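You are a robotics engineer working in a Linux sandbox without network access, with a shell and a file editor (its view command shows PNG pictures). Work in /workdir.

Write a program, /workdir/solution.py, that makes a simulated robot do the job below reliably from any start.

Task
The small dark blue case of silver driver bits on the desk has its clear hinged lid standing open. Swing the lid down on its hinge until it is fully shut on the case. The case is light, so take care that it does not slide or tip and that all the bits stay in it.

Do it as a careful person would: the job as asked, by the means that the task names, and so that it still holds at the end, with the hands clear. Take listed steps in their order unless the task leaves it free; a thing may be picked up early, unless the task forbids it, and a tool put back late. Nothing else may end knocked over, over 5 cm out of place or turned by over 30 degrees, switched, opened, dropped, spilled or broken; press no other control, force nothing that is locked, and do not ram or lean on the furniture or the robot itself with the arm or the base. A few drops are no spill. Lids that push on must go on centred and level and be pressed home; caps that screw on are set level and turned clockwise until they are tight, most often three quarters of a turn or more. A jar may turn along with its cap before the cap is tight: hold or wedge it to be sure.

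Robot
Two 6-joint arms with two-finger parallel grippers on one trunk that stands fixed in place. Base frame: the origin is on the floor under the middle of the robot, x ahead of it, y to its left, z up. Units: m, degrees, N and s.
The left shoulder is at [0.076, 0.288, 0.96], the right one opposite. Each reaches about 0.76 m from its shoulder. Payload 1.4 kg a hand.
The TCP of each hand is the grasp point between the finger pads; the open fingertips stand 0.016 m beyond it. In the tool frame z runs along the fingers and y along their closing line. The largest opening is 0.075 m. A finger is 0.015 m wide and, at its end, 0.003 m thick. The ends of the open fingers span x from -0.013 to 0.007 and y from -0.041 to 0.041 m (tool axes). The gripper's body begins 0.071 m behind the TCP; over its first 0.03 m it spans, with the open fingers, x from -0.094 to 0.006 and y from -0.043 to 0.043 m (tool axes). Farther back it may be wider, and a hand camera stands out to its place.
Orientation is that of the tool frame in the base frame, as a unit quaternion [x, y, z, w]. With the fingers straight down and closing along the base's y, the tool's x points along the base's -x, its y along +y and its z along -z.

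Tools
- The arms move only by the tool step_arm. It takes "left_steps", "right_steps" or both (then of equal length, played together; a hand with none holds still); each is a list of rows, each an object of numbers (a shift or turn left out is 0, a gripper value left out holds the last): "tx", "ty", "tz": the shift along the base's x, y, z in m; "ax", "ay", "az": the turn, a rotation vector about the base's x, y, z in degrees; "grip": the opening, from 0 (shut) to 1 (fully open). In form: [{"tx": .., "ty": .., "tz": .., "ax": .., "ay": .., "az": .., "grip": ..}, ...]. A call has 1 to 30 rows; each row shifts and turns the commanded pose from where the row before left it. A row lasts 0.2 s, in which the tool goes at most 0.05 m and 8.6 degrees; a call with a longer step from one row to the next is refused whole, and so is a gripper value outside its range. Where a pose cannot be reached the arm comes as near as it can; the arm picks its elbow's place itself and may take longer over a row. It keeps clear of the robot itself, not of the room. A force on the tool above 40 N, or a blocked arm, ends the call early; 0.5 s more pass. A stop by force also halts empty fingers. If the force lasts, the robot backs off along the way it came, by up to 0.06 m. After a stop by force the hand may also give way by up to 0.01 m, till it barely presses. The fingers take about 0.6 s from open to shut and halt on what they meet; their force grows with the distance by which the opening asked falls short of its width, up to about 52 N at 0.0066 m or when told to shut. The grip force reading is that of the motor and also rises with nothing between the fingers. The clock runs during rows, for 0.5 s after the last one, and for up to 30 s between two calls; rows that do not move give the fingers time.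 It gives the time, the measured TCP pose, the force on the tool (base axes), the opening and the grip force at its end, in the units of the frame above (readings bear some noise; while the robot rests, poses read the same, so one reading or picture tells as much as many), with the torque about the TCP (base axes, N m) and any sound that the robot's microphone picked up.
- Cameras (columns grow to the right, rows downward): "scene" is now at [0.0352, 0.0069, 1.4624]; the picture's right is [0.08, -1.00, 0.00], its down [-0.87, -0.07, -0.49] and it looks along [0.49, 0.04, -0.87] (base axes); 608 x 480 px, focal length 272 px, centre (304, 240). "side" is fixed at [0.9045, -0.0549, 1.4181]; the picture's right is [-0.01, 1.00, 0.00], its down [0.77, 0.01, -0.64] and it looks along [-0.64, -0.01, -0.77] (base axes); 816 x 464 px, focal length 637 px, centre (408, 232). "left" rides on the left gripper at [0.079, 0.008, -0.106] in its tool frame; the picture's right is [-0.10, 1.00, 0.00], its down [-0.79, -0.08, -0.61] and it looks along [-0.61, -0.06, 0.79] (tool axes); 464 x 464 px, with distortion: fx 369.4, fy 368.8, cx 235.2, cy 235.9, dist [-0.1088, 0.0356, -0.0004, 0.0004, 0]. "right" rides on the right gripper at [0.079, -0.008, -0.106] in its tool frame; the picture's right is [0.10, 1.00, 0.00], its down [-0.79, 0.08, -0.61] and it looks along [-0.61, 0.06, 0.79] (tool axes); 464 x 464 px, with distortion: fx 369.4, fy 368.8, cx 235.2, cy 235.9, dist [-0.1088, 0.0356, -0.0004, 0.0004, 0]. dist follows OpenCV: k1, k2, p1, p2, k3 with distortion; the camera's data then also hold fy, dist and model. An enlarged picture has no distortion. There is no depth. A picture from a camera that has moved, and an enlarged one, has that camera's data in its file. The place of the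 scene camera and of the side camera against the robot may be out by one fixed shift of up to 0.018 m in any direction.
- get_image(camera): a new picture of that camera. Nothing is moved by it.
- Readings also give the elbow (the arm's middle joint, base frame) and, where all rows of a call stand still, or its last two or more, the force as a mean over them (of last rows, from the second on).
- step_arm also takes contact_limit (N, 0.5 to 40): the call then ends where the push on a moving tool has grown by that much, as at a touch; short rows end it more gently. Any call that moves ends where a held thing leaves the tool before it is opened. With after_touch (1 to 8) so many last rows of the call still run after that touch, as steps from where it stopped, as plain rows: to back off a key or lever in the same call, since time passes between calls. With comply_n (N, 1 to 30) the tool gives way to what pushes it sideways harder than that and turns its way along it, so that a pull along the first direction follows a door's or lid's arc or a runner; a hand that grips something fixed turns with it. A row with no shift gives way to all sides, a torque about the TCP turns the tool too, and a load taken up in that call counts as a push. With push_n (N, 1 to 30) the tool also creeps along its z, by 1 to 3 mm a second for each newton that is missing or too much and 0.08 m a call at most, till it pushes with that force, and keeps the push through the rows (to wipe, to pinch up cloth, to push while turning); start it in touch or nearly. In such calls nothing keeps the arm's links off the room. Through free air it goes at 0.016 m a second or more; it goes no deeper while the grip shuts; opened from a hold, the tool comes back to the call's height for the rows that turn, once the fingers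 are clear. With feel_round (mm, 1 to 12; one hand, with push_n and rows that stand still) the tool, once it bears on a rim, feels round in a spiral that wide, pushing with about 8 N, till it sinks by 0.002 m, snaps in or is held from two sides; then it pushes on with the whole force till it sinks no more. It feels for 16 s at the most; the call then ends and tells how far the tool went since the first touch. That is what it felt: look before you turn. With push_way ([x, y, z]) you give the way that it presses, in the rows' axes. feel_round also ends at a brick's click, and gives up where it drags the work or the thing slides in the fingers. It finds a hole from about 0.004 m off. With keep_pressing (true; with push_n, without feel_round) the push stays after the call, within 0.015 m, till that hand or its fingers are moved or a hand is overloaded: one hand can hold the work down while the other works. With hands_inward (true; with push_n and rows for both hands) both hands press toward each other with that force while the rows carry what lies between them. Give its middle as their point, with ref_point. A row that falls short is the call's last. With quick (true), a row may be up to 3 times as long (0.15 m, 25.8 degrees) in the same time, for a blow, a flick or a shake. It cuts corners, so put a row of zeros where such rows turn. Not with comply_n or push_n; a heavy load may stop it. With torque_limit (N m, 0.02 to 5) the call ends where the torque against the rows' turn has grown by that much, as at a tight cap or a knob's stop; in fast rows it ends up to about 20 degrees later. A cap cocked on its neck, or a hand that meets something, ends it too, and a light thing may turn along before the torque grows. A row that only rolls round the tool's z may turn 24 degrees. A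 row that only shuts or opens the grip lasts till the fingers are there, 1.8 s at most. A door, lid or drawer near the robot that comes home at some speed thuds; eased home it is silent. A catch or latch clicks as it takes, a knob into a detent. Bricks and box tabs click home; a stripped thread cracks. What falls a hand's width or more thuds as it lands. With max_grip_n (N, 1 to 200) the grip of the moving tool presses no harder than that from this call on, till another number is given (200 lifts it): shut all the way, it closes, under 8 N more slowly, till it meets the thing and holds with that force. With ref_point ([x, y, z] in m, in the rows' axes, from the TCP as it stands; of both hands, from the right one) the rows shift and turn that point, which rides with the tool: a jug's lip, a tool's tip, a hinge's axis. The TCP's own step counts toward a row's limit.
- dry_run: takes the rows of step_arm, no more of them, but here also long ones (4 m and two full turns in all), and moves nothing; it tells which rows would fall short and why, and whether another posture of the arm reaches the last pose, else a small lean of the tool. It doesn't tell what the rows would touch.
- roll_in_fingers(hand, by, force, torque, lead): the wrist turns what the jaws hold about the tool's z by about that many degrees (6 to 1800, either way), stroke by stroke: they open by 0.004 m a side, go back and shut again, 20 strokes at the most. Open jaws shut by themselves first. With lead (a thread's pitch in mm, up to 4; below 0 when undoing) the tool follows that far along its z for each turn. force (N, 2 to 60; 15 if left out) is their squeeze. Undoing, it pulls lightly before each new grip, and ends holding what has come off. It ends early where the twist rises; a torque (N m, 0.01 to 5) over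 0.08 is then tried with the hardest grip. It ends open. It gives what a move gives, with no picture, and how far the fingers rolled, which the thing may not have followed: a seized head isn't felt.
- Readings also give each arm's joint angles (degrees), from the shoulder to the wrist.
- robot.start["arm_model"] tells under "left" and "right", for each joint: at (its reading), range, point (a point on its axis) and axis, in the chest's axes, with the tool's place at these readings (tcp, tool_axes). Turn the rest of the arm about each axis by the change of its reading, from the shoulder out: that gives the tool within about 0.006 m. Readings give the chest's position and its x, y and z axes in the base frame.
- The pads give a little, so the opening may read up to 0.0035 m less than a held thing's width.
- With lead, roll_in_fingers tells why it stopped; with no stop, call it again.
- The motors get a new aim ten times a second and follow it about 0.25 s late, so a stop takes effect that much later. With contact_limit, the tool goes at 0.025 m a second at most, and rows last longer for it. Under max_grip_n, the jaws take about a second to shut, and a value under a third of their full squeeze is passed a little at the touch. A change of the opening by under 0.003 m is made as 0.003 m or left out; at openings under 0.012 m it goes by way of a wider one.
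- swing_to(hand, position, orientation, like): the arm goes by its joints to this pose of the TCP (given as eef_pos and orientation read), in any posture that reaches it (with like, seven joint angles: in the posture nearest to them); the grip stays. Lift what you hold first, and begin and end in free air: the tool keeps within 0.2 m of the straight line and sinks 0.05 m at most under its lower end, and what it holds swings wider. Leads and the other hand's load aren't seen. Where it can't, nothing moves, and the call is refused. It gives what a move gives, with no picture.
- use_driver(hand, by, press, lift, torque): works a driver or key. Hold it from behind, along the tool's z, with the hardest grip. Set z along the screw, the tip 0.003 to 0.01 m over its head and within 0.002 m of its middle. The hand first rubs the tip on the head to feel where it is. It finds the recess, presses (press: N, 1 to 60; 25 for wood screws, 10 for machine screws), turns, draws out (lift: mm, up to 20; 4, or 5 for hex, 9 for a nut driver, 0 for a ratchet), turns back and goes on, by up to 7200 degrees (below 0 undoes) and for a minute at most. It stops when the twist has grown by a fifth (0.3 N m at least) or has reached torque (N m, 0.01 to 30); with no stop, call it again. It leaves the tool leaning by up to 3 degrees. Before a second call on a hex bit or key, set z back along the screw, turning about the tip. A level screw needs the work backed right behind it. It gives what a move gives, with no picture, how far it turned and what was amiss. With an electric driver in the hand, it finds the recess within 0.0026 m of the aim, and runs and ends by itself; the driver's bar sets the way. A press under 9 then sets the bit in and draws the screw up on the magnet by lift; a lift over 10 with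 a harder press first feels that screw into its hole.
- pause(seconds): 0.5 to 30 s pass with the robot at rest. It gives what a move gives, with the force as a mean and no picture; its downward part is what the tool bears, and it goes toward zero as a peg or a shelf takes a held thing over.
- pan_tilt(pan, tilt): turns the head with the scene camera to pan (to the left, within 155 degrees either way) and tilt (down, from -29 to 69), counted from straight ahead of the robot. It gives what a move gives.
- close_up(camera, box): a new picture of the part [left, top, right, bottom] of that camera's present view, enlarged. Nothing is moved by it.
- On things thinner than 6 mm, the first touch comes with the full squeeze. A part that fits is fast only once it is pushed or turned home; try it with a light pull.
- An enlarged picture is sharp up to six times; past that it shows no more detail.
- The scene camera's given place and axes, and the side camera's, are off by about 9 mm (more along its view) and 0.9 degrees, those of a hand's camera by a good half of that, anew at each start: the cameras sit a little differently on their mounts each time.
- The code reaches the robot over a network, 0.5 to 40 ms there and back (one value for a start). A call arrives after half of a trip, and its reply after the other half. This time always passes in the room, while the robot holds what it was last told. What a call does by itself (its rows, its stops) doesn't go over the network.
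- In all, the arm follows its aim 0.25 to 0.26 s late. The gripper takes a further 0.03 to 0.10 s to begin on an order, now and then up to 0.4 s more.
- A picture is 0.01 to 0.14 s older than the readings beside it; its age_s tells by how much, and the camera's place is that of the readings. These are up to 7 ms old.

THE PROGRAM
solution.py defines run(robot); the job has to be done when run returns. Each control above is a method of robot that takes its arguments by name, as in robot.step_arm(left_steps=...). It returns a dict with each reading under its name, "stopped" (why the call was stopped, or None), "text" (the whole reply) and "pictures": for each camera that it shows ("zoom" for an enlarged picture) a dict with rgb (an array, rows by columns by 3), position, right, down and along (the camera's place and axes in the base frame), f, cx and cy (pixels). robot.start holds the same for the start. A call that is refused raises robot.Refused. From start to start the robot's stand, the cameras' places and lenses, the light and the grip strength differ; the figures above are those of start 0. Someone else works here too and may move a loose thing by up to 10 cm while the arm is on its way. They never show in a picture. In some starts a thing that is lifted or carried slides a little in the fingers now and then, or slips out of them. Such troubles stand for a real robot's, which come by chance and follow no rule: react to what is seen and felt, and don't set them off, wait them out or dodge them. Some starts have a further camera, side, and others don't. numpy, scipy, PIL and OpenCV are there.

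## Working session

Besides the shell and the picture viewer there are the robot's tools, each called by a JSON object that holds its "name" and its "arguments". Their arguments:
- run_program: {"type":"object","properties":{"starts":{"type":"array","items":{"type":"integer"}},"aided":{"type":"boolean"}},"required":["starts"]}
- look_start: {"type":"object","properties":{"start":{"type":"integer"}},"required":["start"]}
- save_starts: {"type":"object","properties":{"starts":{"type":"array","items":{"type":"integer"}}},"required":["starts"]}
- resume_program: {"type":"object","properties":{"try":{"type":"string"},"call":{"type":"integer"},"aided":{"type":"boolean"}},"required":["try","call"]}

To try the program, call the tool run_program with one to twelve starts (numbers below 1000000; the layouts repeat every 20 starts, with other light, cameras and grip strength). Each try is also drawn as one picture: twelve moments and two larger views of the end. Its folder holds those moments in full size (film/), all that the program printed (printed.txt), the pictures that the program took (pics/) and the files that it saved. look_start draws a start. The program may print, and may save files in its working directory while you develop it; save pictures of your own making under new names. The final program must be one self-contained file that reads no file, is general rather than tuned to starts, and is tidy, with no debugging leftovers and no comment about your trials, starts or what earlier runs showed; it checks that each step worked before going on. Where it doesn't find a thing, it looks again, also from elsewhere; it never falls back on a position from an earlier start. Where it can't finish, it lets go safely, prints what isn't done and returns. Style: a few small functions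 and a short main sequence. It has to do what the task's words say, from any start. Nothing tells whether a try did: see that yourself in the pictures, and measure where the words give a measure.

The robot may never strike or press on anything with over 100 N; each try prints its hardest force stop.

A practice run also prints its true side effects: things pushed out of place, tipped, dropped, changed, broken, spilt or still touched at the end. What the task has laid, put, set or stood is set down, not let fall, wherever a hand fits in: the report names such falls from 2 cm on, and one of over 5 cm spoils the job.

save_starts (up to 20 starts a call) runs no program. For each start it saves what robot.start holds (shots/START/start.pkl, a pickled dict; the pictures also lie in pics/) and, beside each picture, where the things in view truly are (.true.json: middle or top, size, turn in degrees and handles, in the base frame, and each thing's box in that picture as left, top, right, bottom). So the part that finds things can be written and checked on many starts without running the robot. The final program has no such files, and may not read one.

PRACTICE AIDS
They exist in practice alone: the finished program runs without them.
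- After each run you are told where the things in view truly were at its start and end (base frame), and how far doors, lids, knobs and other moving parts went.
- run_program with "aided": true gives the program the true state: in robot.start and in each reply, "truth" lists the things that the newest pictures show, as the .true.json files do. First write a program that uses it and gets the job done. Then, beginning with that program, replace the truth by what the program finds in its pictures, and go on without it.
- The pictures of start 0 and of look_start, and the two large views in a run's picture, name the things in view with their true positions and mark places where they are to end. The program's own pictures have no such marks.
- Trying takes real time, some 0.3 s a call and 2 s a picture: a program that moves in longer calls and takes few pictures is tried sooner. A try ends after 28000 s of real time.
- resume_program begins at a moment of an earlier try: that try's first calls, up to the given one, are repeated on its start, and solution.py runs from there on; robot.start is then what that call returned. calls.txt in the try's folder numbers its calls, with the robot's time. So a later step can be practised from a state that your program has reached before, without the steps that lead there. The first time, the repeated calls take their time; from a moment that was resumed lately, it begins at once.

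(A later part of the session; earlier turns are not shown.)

View /workdir/a.png

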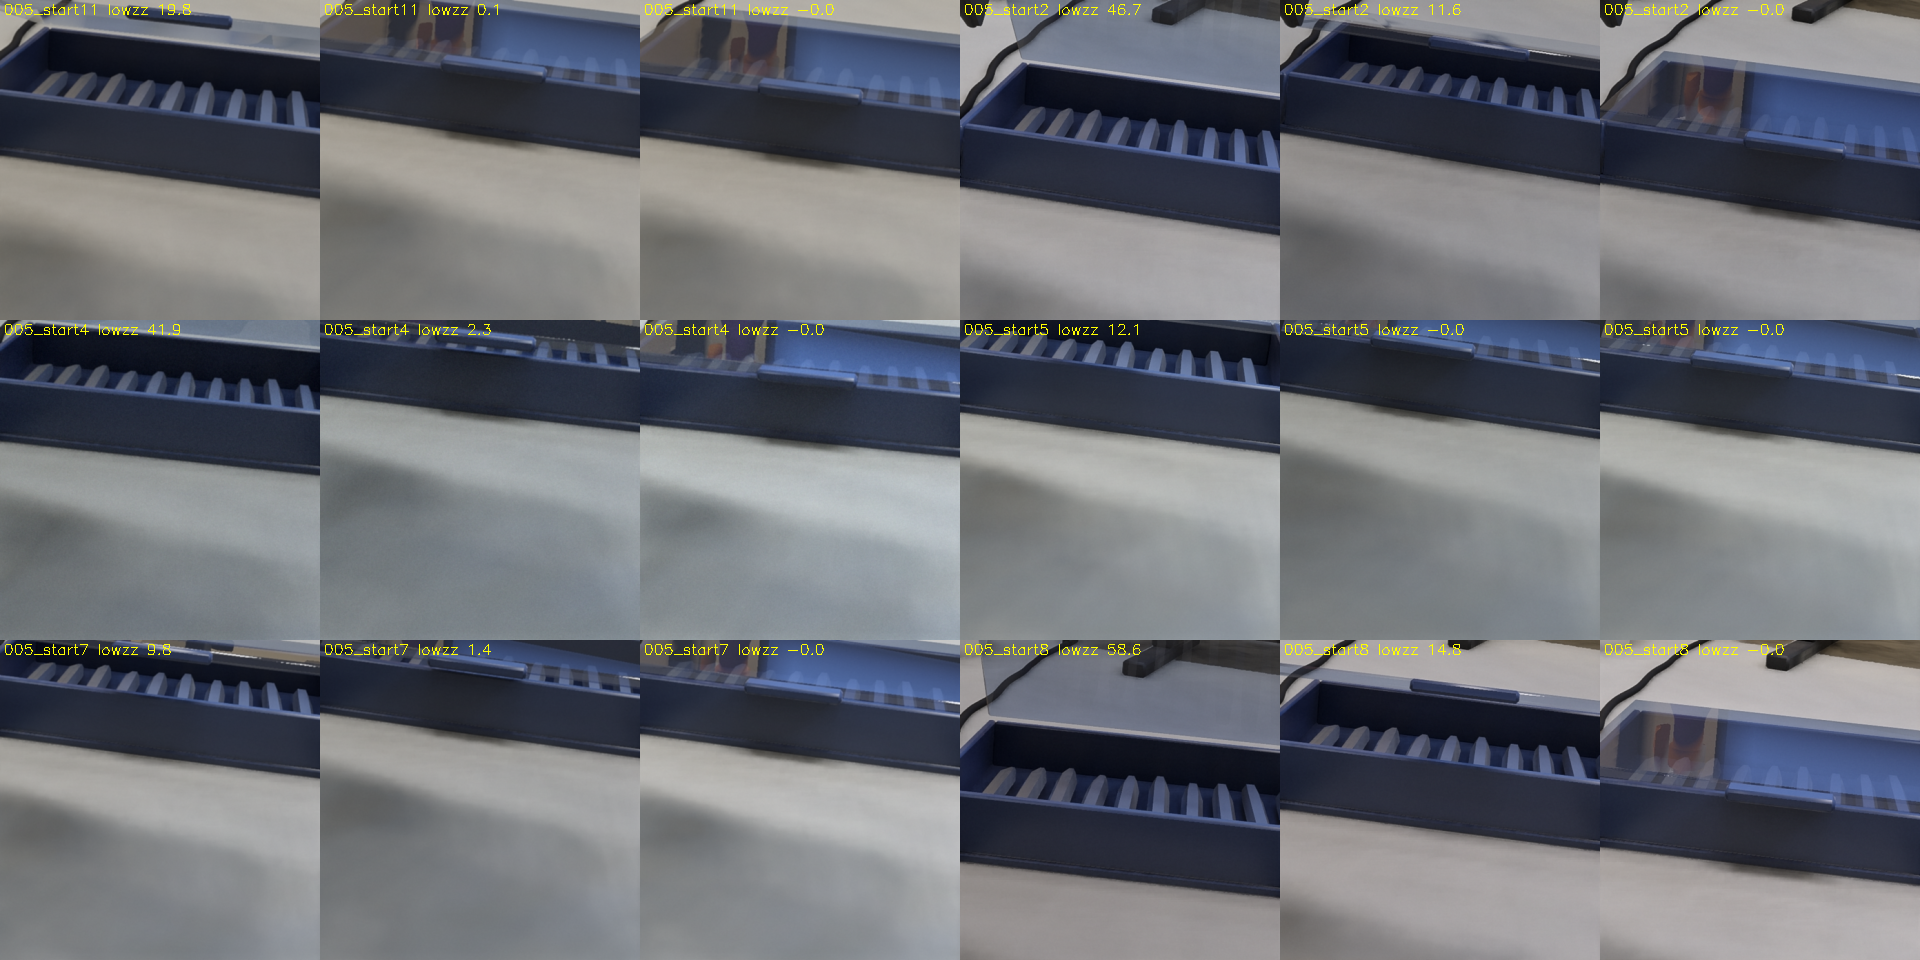

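View /workdir/b.png

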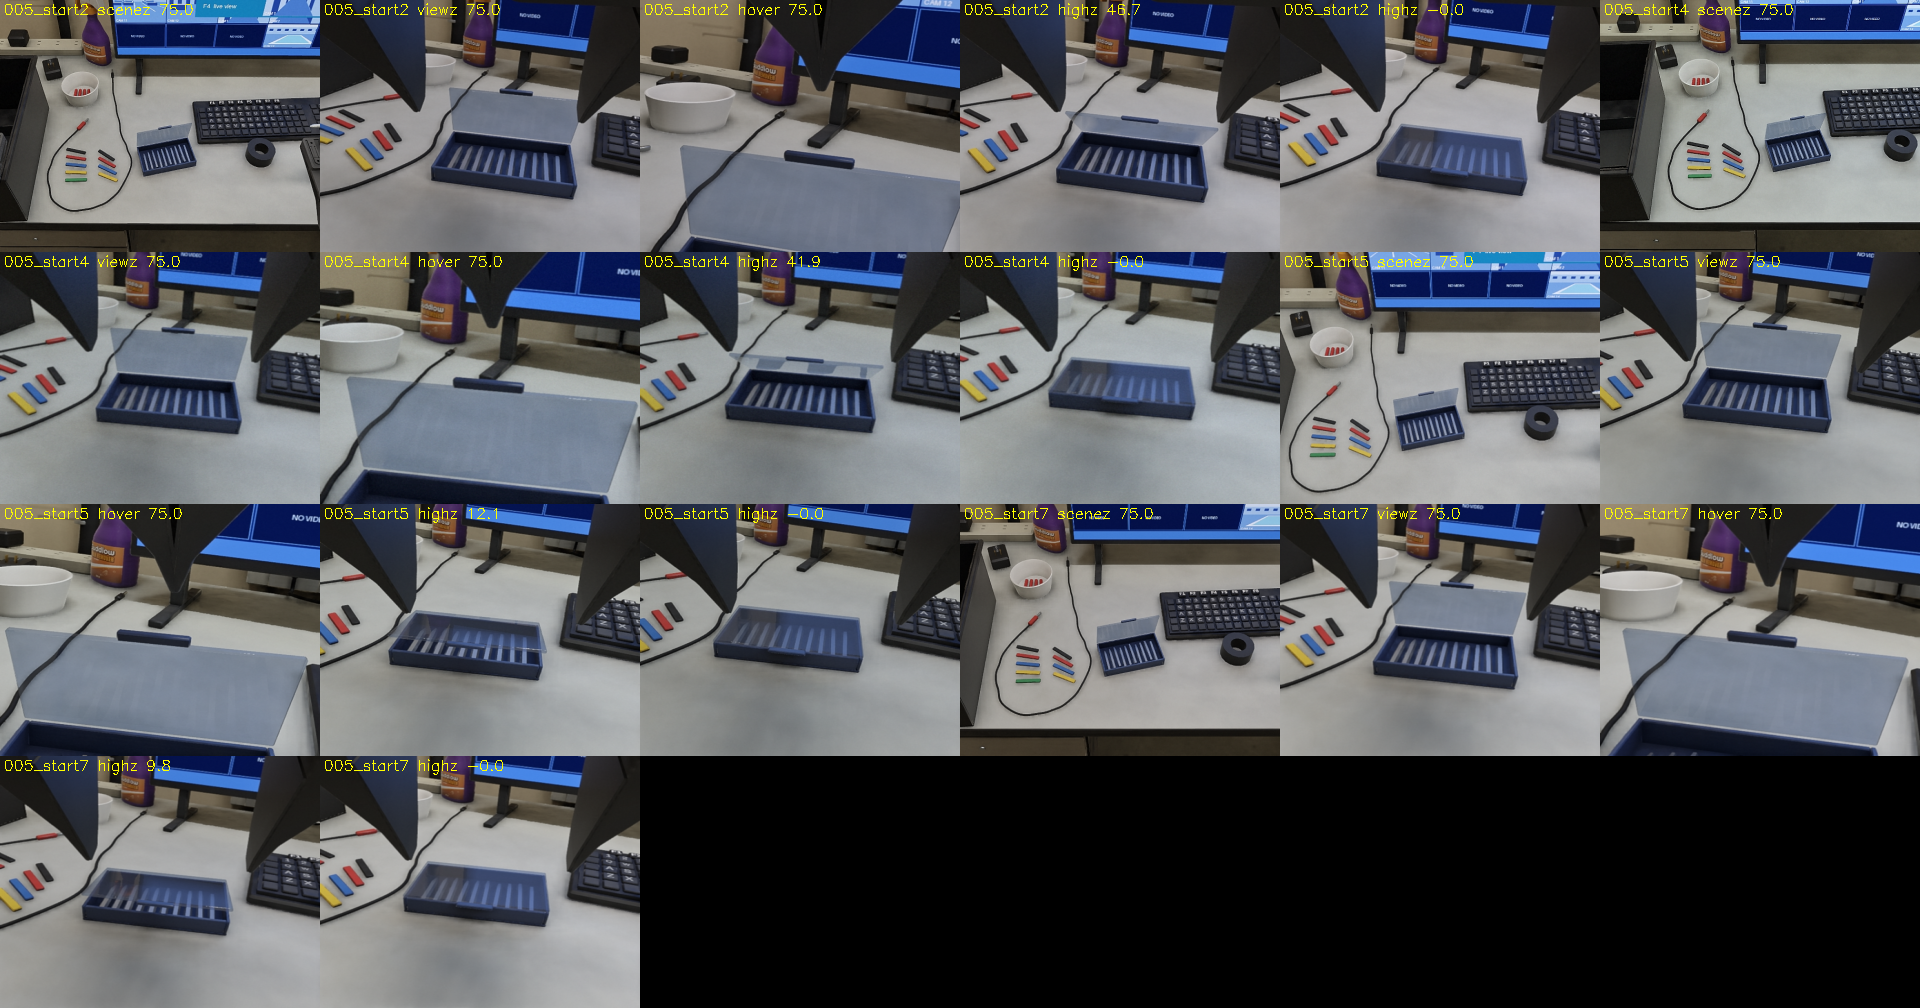

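```bash
cd /workdir; cat > data.py <<'E'
import pickle,glob,numpy as np
def load(tags,pat='runs/00[45]_*'):
    for r in sorted(glob.glob(pat)):
        for e in pickle.load(open(r+'/log.pkl','rb')):
            if e['tag'] in tags: e['run']=r[5:]; yield e
E
cat > t1.py <<'E'
import cv2,numpy as np,sys
from data import load
def maps(rgb):
    im=cv2.GaussianBlur(rgb.astype(np.float32),(0,0),1.0)+4
    grey=(im.max(2)<1.35*im.min(2))
    g=im[...,1]
    desk=np.median(im[grey&(g>np.percentile(g[grey],50))],axis=0)
    n=im/desk
    return np.log(n[...,2]/n[...,0]),n[...,1],desk
ims=[]
for e in load(sys.argv[1].split(',')):
    if len(ims)>=int(sys.argv[2])*2: break
    if sys.argv[3:] and e['truth'][0]>float(sys.argv[3]): continue
    rgb=e['pic']['rgb']
    if e['pic']['down'][2]>0: rgb=rgb[::-1,::-1]
    c,v,d=maps(rgb);print(e['run'],d)
    col=cv2.applyColorMap(np.clip(c*255,0,255).astype(np.uint8),cv2.COLORMAP_JET)
    col[v>.6]//=3
    ims+=[cv2.resize(rgb[...,::-1],(464,400)),cv2.resize(col,(464,400))]
while len(ims)%4:ims.append(ims[0]*0)
cv2.imwrite('a.png',np.vstack([np.hstack(ims[i:i+4]) for i in range(0,len(ims),4)]))
E
python3 t1.py scenez 4; cp a.png b.png; python3 t1.py lowz 20 0.5 >/dev/null; python3 - <<'E'
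import cv2,numpy as np
a=cv2.imread('/workdir/a.png');b=cv2.imread('/workdir/b.png')
cv2.imwrite('/workdir/a.png',np.vstack([b,a[400:1200]]))
E
```

```text
004_start1 [165.55357 170.52432 168.96382]
004_start3 [157.28964 162.02972 161.90488]
005_start11 [200.99632 190.76006 181.18027]
005_start2 [172.9167  171.27567 165.95264]
```

View /workdir/a.png

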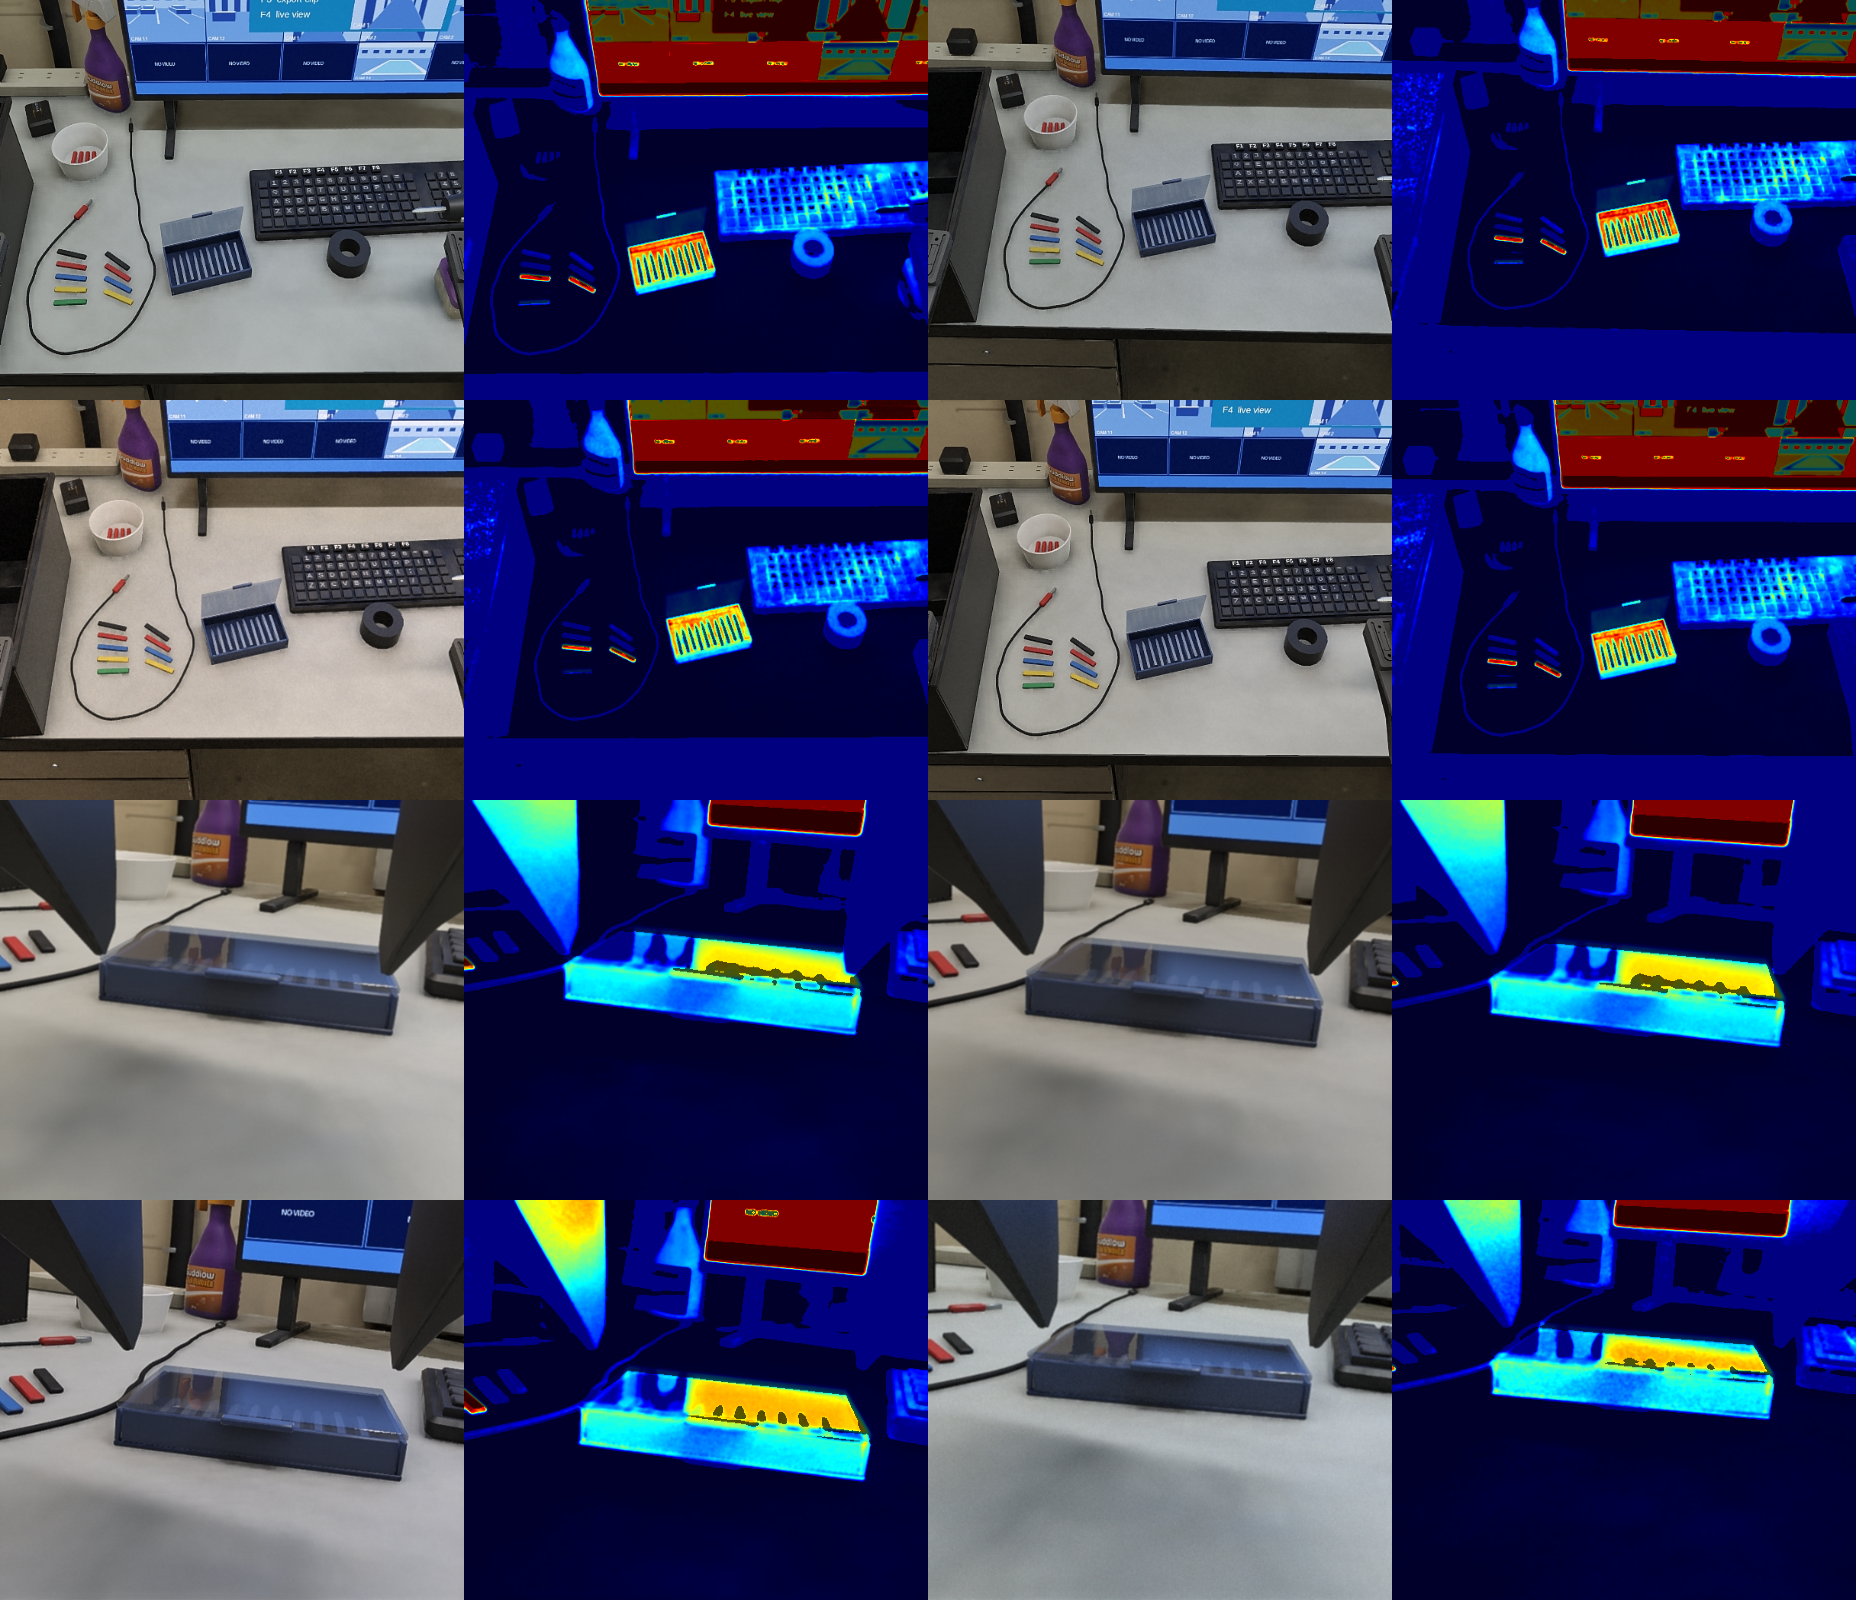

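```bash
cd /workdir; cat > vis.py <<'E'
import itertools
from collections import namedtuple
import cv2
import numpy as np
from scipy.ndimage import map_coordinates, uniform_filter1d
from scipy.optimize import least_squares
from scipy.spatial.transform import Rotation

CORNERS = np.array(list(itertools.product((-0.072, 0.0), (-0.062, 0.062), (-0.022, -0.002))))
TAB_RADIUS, TAB_WIDTH, TAB_THICKNESS = 0.0755, 0.030, 0.004
Case = namedtuple("Case", "hinge turn angle")

def heading(deg):
    return Rotation.from_euler("z", deg, degrees=True)

def project(pic, case, points):
    d = case.hinge + case.turn.apply(np.reshape(points, (-1, 3))) - pic["position"]
    xy = np.c_[d @ pic["right"], d @ pic["down"]] / (d @ pic["along"])[:, None]
    return (pic["f"] * xy + (pic["cx"], pic["cy"])).reshape(np.shape(points)[:-1] + (2,)) - 0.5

def sample(image, px):
    return map_coordinates(image, [px[..., 1], px[..., 0]], order=1, mode="nearest")

def balanced(pic):
    rgb = cv2.GaussianBlur(pic["rgb"].astype(np.float32), (0, 0), 1.0) + 4
    grey = rgb[rgb.max(2) < 1.35 * rgb.min(2)]
    return rgb / np.median(grey[grey[:, 1] >= np.median(grey[:, 1])], axis=0)

def blue_outlines(rgb):
    blue = np.log(rgb[..., 2] / rgb[..., 0]) * (rgb[..., 1] < 0.6)
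    for level in (0.2, 0.28, 0.36, 0.46):
        mask = cv2.morphologyEx((blue > level).astype(np.uint8), cv2.MORPH_CLOSE, np.ones((3, 3)))
        for c in cv2.findContours(mask, cv2.RETR_EXTERNAL, cv2.CHAIN_APPROX_SIMPLE)[0]:
            if cv2.contourArea(c) > 600:
                yield cv2.convexHull(c)[:, 0].astype(float)

def fit_outline(pic, outline, turn):
    ways = np.array([[np.cos(a), np.sin(a)] for a in np.radians(range(0, 360, 15))]).T
    extent = (outline @ ways).max(0)
    size = np.ptp(outline, axis=0).max()
    u, v = ((outline.max(0) + outline.min(0)) / 2 - (pic["cx"], pic["cy"])) / pic["f"]
    middle = pic["position"] + (pic["along"] + u * pic["right"] + v * pic["down"]) * 0.135 * pic["f"] / size
    def placed(x):
        t = heading(x[3]) * turn
        return Case(middle + x[:3] / 1000 - t.apply(CORNERS.mean(0)), t, None)
    fit = least_squares(lambda x: ((project(pic, placed(x), CORNERS) @ ways).max(0) - extent) / size,
                        np.zeros(4), loss="soft_l1", f_scale=0.02, x_scale='jac', max_nfev=25)
    return np.abs(fit.fun).mean(), placed(fit.x)

def fit_edges(pic, light, case, tilt):
    for search in (0.008, 0.004, 0.002):
        px = project(pic, case, CORNERS)
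        ring = cv2.convexHull(px.astype(np.float32), returnPoints=False)[:, 0]
        points, normals = [], []
        for a, b in zip(ring, np.roll(ring, -1)):
            d = px[b] - px[a]
            for t in np.linspace(0.1, 0.9, 2 + int(np.linalg.norm(CORNERS[b] - CORNERS[a]) / 0.006)):
                points.append(CORNERS[a] + t * (CORNERS[b] - CORNERS[a]))
                normals.append(np.array([d[1], -d[0]]) / np.linalg.norm(d))
        points, normals = np.array(points), np.array(normals)
        scale = pic["f"] / ((case.hinge - pic["position"]) @ pic["along"])
        steps = np.arange(-search * scale - 1, search * scale + 1, 0.25)
        lines = project(pic, case, points)[:, None] + steps[:, None] * normals[:, None]
        rise = sample(light, lines + 1.5*normals[:, None]) - sample(light, lines - 1.5*normals[:, None])
        edge, strong = lines[np.arange(len(lines)), rise.argmax(1)], rise.max(1) > 0.12
        def placed(x, start=case):
            return start._replace(hinge=start.hinge + x[:3] / 1000, turn=Rotation.from_rotvec(x[3:], degrees=True) * start.turn)
        def misfit(x):
            c = placed(x)
            gaps = ((project(pic, c, points) - edge) * normals).sum(1)
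            return np.r_[gaps[strong], c.turn.apply([0, 0, 1])[:2] / np.radians(tilt), x*1e-3]
        fit = least_squares(misfit, np.zeros(6), loss="soft_l1", f_scale=0.5, max_nfev=20)
        case = placed(fit.x)
    return (np.abs(fit.fun[:-8]) < 1 + 0.0005 * scale).sum() / len(points), case

def find_tray(pic, turns, tilt):
    rgb = balanced(pic)
    rough = sorted((fit_outline(pic, o, t) for o in blue_outlines(rgb) for t in turns), key=lambda f: f[0])
    fits = [fit_edges(pic, rgb[..., 1], c, tilt)+(e,) for e, c in rough[:4] if e < 0.06]
    return sorted(fits, key=lambda f: -f[0])
E
cat > t2.py <<'E'
from vis import *
from data import load
import sys,time
np.set_printoptions(precision=1,suppress=True,linewidth=200,floatmode='fixed')
for e in load(sys.argv[1].split(',')):
    pic=e['pic'];a,piv,ax=e['truth'];t=time.time()
    scene=e['tag'].startswith('scene')
    fits=find_tray(pic,[heading(y) for y in ((-60,0,60) if scene else (14,))],.1 if scene else 3)
    if not fits: print(e['run'],e['tag'],a,'NONE');continue
    s,c,r=fits[0]
    E=c.turn*heading(14).inv()
    tcp=np.array(e['o']['right_eef_pos'])
    lev=tcp+E.inv().apply(c.hinge-tcp)
    print('%-12s %-7s %5.1f'%(e['run'],e['tag'],a),'sup %.2f rough %.3f'%(s,r),'pos',(c.hinge-piv)*1000,'rot',E.as_rotvec(degrees=True),'' if scene else 'lev %s'%((lev-piv)*1000),[round(float(f[0]),2) for f in fits[1:]],'%.1fs'%(time.time()-t))
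E
python3 t2.py scenez;python3 t2.py viewz,highz,lowz
```

```text
004_start1   scenez   75.0 sup 0.99 rough 0.006 pos [  7.3   8.8 -29.6] rot [0.0 0.0 0.4]  [0.99, 0.99, 0.99] 0.2s
004_start3   scenez   75.0 sup 0.96 rough 0.005 pos [ 10.3  -5.2 -17.1] rot [ 0.0  0.0 -1.2]  [0.96, 0.96, 0.96] 0.3s
005_start11  scenez   75.0 sup 0.95 rough 0.008 pos [ 10.8  -2.0 -33.0] rot [-0.0  0.0  0.1]  [0.93, 0.93, 0.93] 0.2s
005_start2   scenez   75.0 sup 1.00 rough 0.004 pos [11.2  3.2 -7.9] rot [-0.0  0.0 -0.4]  [1.0, 1.0, 1.0] 0.3s
005_start4   scenez   75.0 sup 1.00 rough 0.005 pos [ -8.6  -9.9 -14.0] rot [-0.0  0.0  0.1]  [1.0, 1.0, 1.0] 0.2s
005_start5   scenez   75.0 sup 1.00 rough 0.007 pos [ -3.7 -10.8 -35.2] rot [ 0.0  0.0 -0.3]  [1.0, 1.0, 1.0] 0.3s
005_start7   scenez   75.0 sup 0.95 rough 0.006 pos [ -0.6  -1.7 -19.1] rot [-0.0  0.0  0.0]  [0.95, 0.95, 0.95] 0.2s
005_start8   scenez   75.0 sup 1.00 rough 0.005 pos [ 19.1  -4.8 -31.3] rot [-0.0  0.0  1.7]  [1.0, 1.0, 1.0] 0.3s
004_start1   viewz    75.0 sup 0.99 rough 0.003 pos [0.8 7.9 5.1] rot [-0.0  0.7  1.3] lev [3.2 4.7 6.9] [0.99, 0.99, 0.99] 0.1s
004_start1   lowz     11.5 sup 0.79 rough 0.005 pos [-6.8  8.7  3.6] rot [-1.2  3.3  0.5] lev [-3.5  8.8 11.7] [0.78, 0.76, 0.71] 0.1s
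004_start1   lowz     11.5 sup 0.78 rough 0.010 pos [-3.9  8.7  4.1] rot [-0.6  1.6  1.2] lev [-1.6  6.4  8.0] [0.78, 0.76, 0.76] 0.1s
004_start1   lowz      9.6 sup 0.82 rough 0.023 pos [-7.3 11.6 11.2] rot [ 2.4 -3.1  4.9] lev [-6.9 -1.0  3.2] [0.74, 0.64, 0.62] 0.1s
004_start1   lowz      4.9 sup 0.84 rough 0.008 pos [-8.3 12.3 11.2] rot [ 2.7 -2.7  5.8] lev [-7.0 -2.8  3.5] [0.84, 0.82, 0.36] 0.1s
004_start1   lowz     -0.0 sup 0.76 rough 0.004 pos [-15.6   5.4   8.3] rot [-1.7  1.5 -1.8] lev [-16.2   9.9  12.4] [0.75, 0.72, 0.54] 0.1s
004_start3   viewz    75.0 sup 0.97 rough 0.002 pos [-2.3 -7.4  8.7] rot [ 1.0 -0.7 -2.1] lev [-4.8 -4.7  6.5] [0.97, 0.97, 0.97] 0.1s
004_start3   lowz      6.0 sup 0.70 rough 0.010 pos [-3.0 -5.6 10.6] rot [ 1.1 -6.5 -5.2] lev [-12.0   4.5  -4.0] [0.7, 0.62, 0.34] 0.1s
004_start3   lowz      6.0 sup 0.74 rough 0.017 pos [-4.1 -4.6 11.3] rot [ 1.3 -6.4 -4.8] lev [-12.6   4.5  -3.1] [0.72, 0.65, 0.49] 0.1s
004_start3   lowz      6.0 sup 0.71 rough 0.011 pos [-4.1 -4.8 11.5] rot [ 1.1 -6.4 -5.3] lev [-12.8   5.4  -2.5] [0.71, 0.71, 0.49] 0.1s
004_start3   lowz      2.2 sup 0.72 rough 0.004 pos [-10.6  -7.7   8.7] rot [ 1.3 -0.5 -2.3] lev [-12.1  -4.0   7.0] [0.62, 0.54, 0.5] 0.1s
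004_start3   lowz     -0.0 sup 0.64 rough 0.004 pos [-11.9  -6.7  12.6] rot [ 3.1 -4.1 -0.2] lev [-14.3  -8.0   2.5] [0.49, 0.42, 0.25] 0.2s
005_start11  viewz    75.0 sup 0.99 rough 0.017 pos [ 3.0 -3.0  6.4] rot [-0.2 -0.4 -3.9] lev [-0.1  7.0  5.4] [0.97, 0.96, 0.96] 0.2s
005_start11  highz    19.8 sup 1.00 rough 0.014 pos [0.2 0.1 6.7] rot [-0.1 -0.7 -3.6] lev [-3.7  8.9  5.1] [1.0, 1.0, 0.5] 0.2s
005_start11  lowz     19.8 sup 0.90 rough 0.005 pos [-3.6  1.5  6.8] rot [ 1.4 -0.3 -3.6] lev [-6.2  8.5  5.3] [0.9, 0.9, 0.65] 0.2s
005_start11  lowz      0.1 sup 0.03 rough 0.011 pos [207.0  10.0 105.1] rot [ -0.0   0.0 -11.9] lev [190.5  80.0 105.1] [0.03, 0.03, 0.03] 0.2s
005_start11  highz    -0.0 sup 1.00 rough 0.002 pos [-0.2 -0.9  8.1] rot [-0.2 -0.4 -3.6] lev [-3.7  8.2  7.2] [1.0, 0.99, 0.5] 0.2s
005_start11  lowz     -0.0 sup 0.74 rough 0.003 pos [-7.4  0.2  9.0] rot [ 1.7  0.2 -2.3] lev [-8.8  4.2  8.4] [0.71, 0.69, 0.57] 0.2s
005_start2   viewz    75.0 sup 0.99 rough 0.005 pos [ 8.0 -5.8 -5.1] rot [ 1.2  1.7 -3.6] lev [ 9.9  1.0 -1.4] [0.99, 0.99, 0.99] 0.2s
005_start2   highz    46.7 sup 0.97 rough 0.005 pos [ 6.5 -2.4 -4.2] rot [ 1.1  2.0 -3.4] lev [ 8.8  3.5 -0.1] [0.97, 0.97, 0.97] 0.2s
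005_start2   lowz     46.7 sup 0.95 rough 0.009 pos [ 7.4 -1.1 -2.7] rot [ 2.3  1.2 -2.8] lev [ 7.1  3.1 -1.2] [0.95, 0.95, 0.5] 0.2s
005_start2   lowz     11.6 sup 0.85 rough 0.010 pos [ 7.3 -2.4 -2.4] rot [ 2.2  2.2 -3.0] lev [7.4 3.2 1.7] [0.81, 0.81, 0.4] 0.2s
005_start2   highz    -0.0 sup 0.97 rough 0.006 pos [ 4.6 -3.3 -2.3] rot [ 1.3  1.7 -3.3] lev [6.1 2.3 1.1] [0.97, 0.97, 0.53] 0.2s
005_start2   lowz     -0.0 sup 0.80 rough 0.011 pos [ 6.2 -3.4  2.0] rot [ 2.2 -2.8 -4.8] lev [ 0.2  5.9 -6.1] [0.79, 0.79, 0.59] 0.2s
005_start4   viewz    75.0 sup 0.99 rough 0.003 pos [12.7  9.2 12.4] rot [ 0.8 -0.7 -0.8] lev [10.5  9.7  9.9] [0.99, 0.99, 0.99] 0.2s
005_start4   highz    41.9 sup 0.96 rough 0.003 pos [10.2 11.6 12.9] rot [ 0.8 -0.6 -0.8] lev [ 8.3 12.3 10.7] [0.96, 0.96, 0.96] 0.2s
005_start4   lowz     41.9 sup 0.90 rough 0.004 pos [ 6.5 10.8 18.7] rot [ 1.5 -1.3 -0.5] lev [ 5.1 11.0 14.4] [0.9, 0.9, 0.41] 0.2s
005_start4   lowz      2.3 sup 0.70 rough 0.014 pos [ 5.1  5.6 20.2] rot [-0.3 -1.5 -5.2] lev [-0.1 18.5 16.7] [0.68, 0.6, 0.25] 0.2s
005_start4   highz    -0.0 sup 1.00 rough 0.003 pos [ 8.3  9.9 14.7] rot [ 0.8 -0.7 -0.6] lev [ 6.5 10.2 12.3] [1.0, 1.0, 1.0] 0.2s
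005_start4   lowz     -0.0 sup 0.79 rough 0.007 pos [ 2.5  7.0 19.5] rot [ 0.9 -1.0 -2.0] lev [ 0.3 11.4 16.4] [0.75, 0.75, 0.28] 0.2s
005_start5   viewz    75.0 sup 0.99 rough 0.008 pos [ 3.2 17.5 18.3] rot [ 2.8 -1.8 -0.3] lev [-0.5 12.5 11.5] [0.99, 0.99, 0.99] 0.2s
005_start5   highz    12.1 sup 0.97 rough 0.007 pos [ 0.8 20.1 19.5] rot [ 3.1 -2.3 -0.0] lev [-3.4 14.3 11.2] [0.97, 0.26, 0.15] 0.2s
005_start5   lowz     12.1 sup 0.85 rough 0.004 pos [-5.4 15.7 22.8] rot [ 3.5 -2.2  0.4] lev [-6.4 12.8 14.7] [0.85, 0.85, 0.19] 0.2s
005_start5   lowz     -0.0 sup 0.80 rough 0.006 pos [-6.6 13.0 23.9] rot [ 2.6 -2.5 -2.3] lev [-9.9 16.8 15.9] [0.79, 0.79, 0.17] 0.2s
005_start5   highz    -0.0 sup 0.99 rough 0.008 pos [-0.3 20.4 21.2] rot [ 3.1 -1.9  0.1] lev [-3.5 14.6 13.5] [0.25, 0.14, 0.0] 0.2s
005_start5   lowz     -0.0 sup 0.76 rough 0.005 pos [-8.5 14.0 23.6] rot [ 2.7 -2.1 -1.6] lev [-11.1  15.9  16.3] [0.76, 0.75, 0.68] 0.2s
005_start7   viewz    75.0 sup 0.95 rough 0.006 pos [14.4 14.0 11.3] rot [ 2.4 -1.2 -1.4] lev [10.7 12.4  6.2] [0.95, 0.95, 0.95] 0.2s
005_start7   highz     9.8 sup 0.96 rough 0.006 pos [11.5 16.7 14.1] rot [ 2.2 -1.7 -1.6] lev [ 6.6 16.6  7.8] [0.96, 0.96, 0.59] 0.2s
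005_start7   lowz      9.8 sup 0.76 rough 0.008 pos [ 6.4 13.5 14.0] rot [ 1.9  2.3 -1.5] lev [ 6.8 16.0 18.3] [0.38, 0.35, 0.26] 0.2s
005_start7   lowz      1.4 sup 0.76 rough 0.007 pos [ 6.2 10.8 19.5] rot [ 2.0 -2.0 -3.9] lev [ 1.6 19.4 12.8] [0.76, 0.76, 0.2] 0.1s
005_start7   highz    -0.0 sup 1.00 rough 0.007 pos [10.5 15.7 14.8] rot [ 2.6 -1.3 -1.0] lev [ 7.1 13.6  9.1] [1.0, 0.47, 0.39] 0.2s
005_start7   lowz     -0.0 sup 0.78 rough 0.008 pos [ 4.5 11.2 19.1] rot [ 2.5 -1.5 -2.3] lev [ 1.5 15.2 13.2] [0.76, 0.76, 0.35] 0.2s
005_start8   viewz    75.0 sup 1.00 rough 0.006 pos [-10.5  -2.5  -3.1] rot [ 0.8  3.2 -0.8] lev [-3.8 -2.4  3.9] [1.0, 1.0, 0.7] 0.2s
005_start8   highz    58.6 sup 0.97 rough 0.006 pos [-13.0   0.4  -3.0] rot [ 0.9  3.3 -0.5] lev [-6.1 -0.5  3.6] [0.97, 0.97, 0.97] 0.2s
005_start8   lowz     58.6 sup 1.00 rough 0.010 pos [790.8 242.5  -4.9] rot [ 1.7  6.4 22.3] lev [ 827.7 -129.5   99.8] [0.89, 0.89, 0.89] 0.2s
005_start8   lowz     14.8 sup 0.89 rough 0.008 pos [-9.4  0.2 -4.5] rot [ 1.2  2.9 -0.1] lev [-6.8 -0.7  1.2] [0.89, 0.82, 0.42] 0.2s
005_start8   highz    -0.0 sup 1.00 rough 0.006 pos [-13.0  -0.1   0.0] rot [ 0.7  3.2 -0.8] lev [-7.1  0.2  6.7] [0.99, 0.99, 0.51] 0.2s
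005_start8   lowz     -0.0 sup 0.84 rough 0.018 pos [-9.9 -1.6  0.1] rot [ 1.0 -1.7 -2.2] lev [-12.9   2.1  -4.1] [0.81, 0.81, 0.59] 0.2s
```

```bash
cd /workdir; sed -i 's/fit_edges(pic, rgb\[..., 1\], c, tilt)/fit_edges(pic, rgb[..., 1]**2, c, tilt)/' vis.py; python3 t2.py scenez,viewz | cut -c1-130; cat > t3.py <<'E'
from vis import *
from data import load
ims=[]
for e in load(['viewz','highz','high']):
    pic=e['pic'];a,piv,ax=e['truth']
    if 'dist' in pic and a>12: continue
    s,c,r=find_tray(pic,[heading(14)],3)[0]
    al=np.radians(np.arange(a+14,a-14,-.125));l=np.arange(-.036,.036,.00025)
    P=np.stack(np.broadcast_arrays(-TAB_RADIUS*np.cos(al)[:,None],-l[None],TAB_RADIUS*np.sin(al)[:,None]),-1)
    px=project(pic,c,P)
    im=np.dstack([sample(pic['rgb'][...,k].astype(float),px) for k in (2,1,0)])
    im=np.ascontiguousarray(np.clip(im*(1.7 if a<22 else 1),0,255).astype(np.uint8))[:224]
    for x in (144-60,144+60): cv2.line(im,(x,0),(x,20),(0,255,255))
    cv2.line(im,(0,112),(20,112),(0,255,255));cv2.line(im,(268,112),(288,112),(0,255,255))
    cv2.putText(im,f"{e['run'][4:]} {e['tag']} {a}",(3,215),0,.45,(0,255,255),1);ims.append(im)
while len(ims)%6:ims.append(ims[0]*0)
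cv2.imwrite('a.png',np.vstack([np.hstack(ims[i:i+6]) for i in range(0,len(ims),6)]))
E
python3 t3.py
```

```text
004_start1   scenez   75.0 sup 1.00 rough 0.006 pos [  1.2   8.3 -20.4] rot [-0.0  0.0  0.3]  [1.0, 1.0, 1.0] 0.2s
004_start1   viewz    75.0 sup 1.00 rough 0.003 pos [0.3 7.7 5.6] rot [0.1 0.5 1.3] lev [2.2 4.3 6.7] [1.0, 1.0, 1.0] 0.1s
004_start3   scenez   75.0 sup 1.00 rough 0.005 pos [  5.1  -5.1 -10.2] rot [ 0.0  0.0 -1.4]  [1.0, 1.0, 1.0] 0.3s
004_start3   viewz    75.0 sup 1.00 rough 0.002 pos [-2.7 -7.6  9.2] rot [ 1.2 -1.0 -2.1] lev [-5.7 -5.1  6.4] [1.0, 1.0, 1.0] 0.1
005_start11  scenez   75.0 sup 0.99 rough 0.008 pos [  4.1  -1.6 -24.0] rot [-0.0  0.0  0.1]  [0.99, 0.99, 0.99] 0.3s
005_start11  viewz    75.0 sup 1.00 rough 0.002 pos [ 2.2 -3.1  7.3] rot [ 0.0 -0.8 -3.8] lev [-1.7  6.0  5.3] [1.0, 1.0, 1.0] 0.2
005_start2   scenez   75.0 sup 1.00 rough 0.004 pos [ 7.1  3.2 -1.9] rot [-0.0  0.0 -0.5]  [1.0, 1.0, 1.0] 0.3s
005_start2   viewz    75.0 sup 1.00 rough 0.005 pos [ 7.2 -5.9 -4.2] rot [ 1.2  1.2 -3.6] lev [ 8.0  0.7 -1.8] [1.0, 1.0, 1.0] 0.2
005_start4   scenez   75.0 sup 1.00 rough 0.005 pos [-12.9  -9.5  -8.2] rot [-0.0  0.0  0.1]  [1.0, 1.0, 1.0] 0.2s
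005_start4   viewz    75.0 sup 1.00 rough 0.003 pos [11.7  8.9 13.4] rot [ 1.1 -1.0 -0.8] lev [9.0 8.7 9.8] [1.0, 1.0, 1.0] 0.2s
005_start5   scenez   75.0 sup 1.00 rough 0.007 pos [ -8.4 -11.0 -27.9] rot [-0.0  0.0 -0.4]  [1.0, 1.0, 1.0] 0.3s
005_start5   viewz    75.0 sup 1.00 rough 0.008 pos [ 2.5 17.2 19.2] rot [ 3.1 -2.1 -0.2] lev [-2.0 11.6 11.2] [1.0, 1.0, 1.0] 0.2
005_start7   scenez   75.0 sup 0.97 rough 0.006 pos [ -6.9  -1.4 -10.7] rot [-0.0  0.0 -0.0]  [0.97, 0.97, 0.97] 0.2s
005_start7   viewz    75.0 sup 1.00 rough 0.006 pos [13.1 13.5 12.5] rot [ 2.4 -1.6 -1.4] lev [ 8.6 11.9  6.4] [1.0, 1.0, 1.0] 0.2
005_start8   scenez   75.0 sup 1.00 rough 0.005 pos [ 13.6  -4.2 -23.9] rot [-0.0  0.0  1.6]  [1.0, 1.0, 1.0] 0.3s
005_start8   viewz    75.0 sup 1.00 rough 0.006 pos [-11.1  -2.6  -2.4] rot [ 1.1  2.8 -0.6] lev [-5.1 -3.5  3.6] [1.0, 1.0, 0.49]
```

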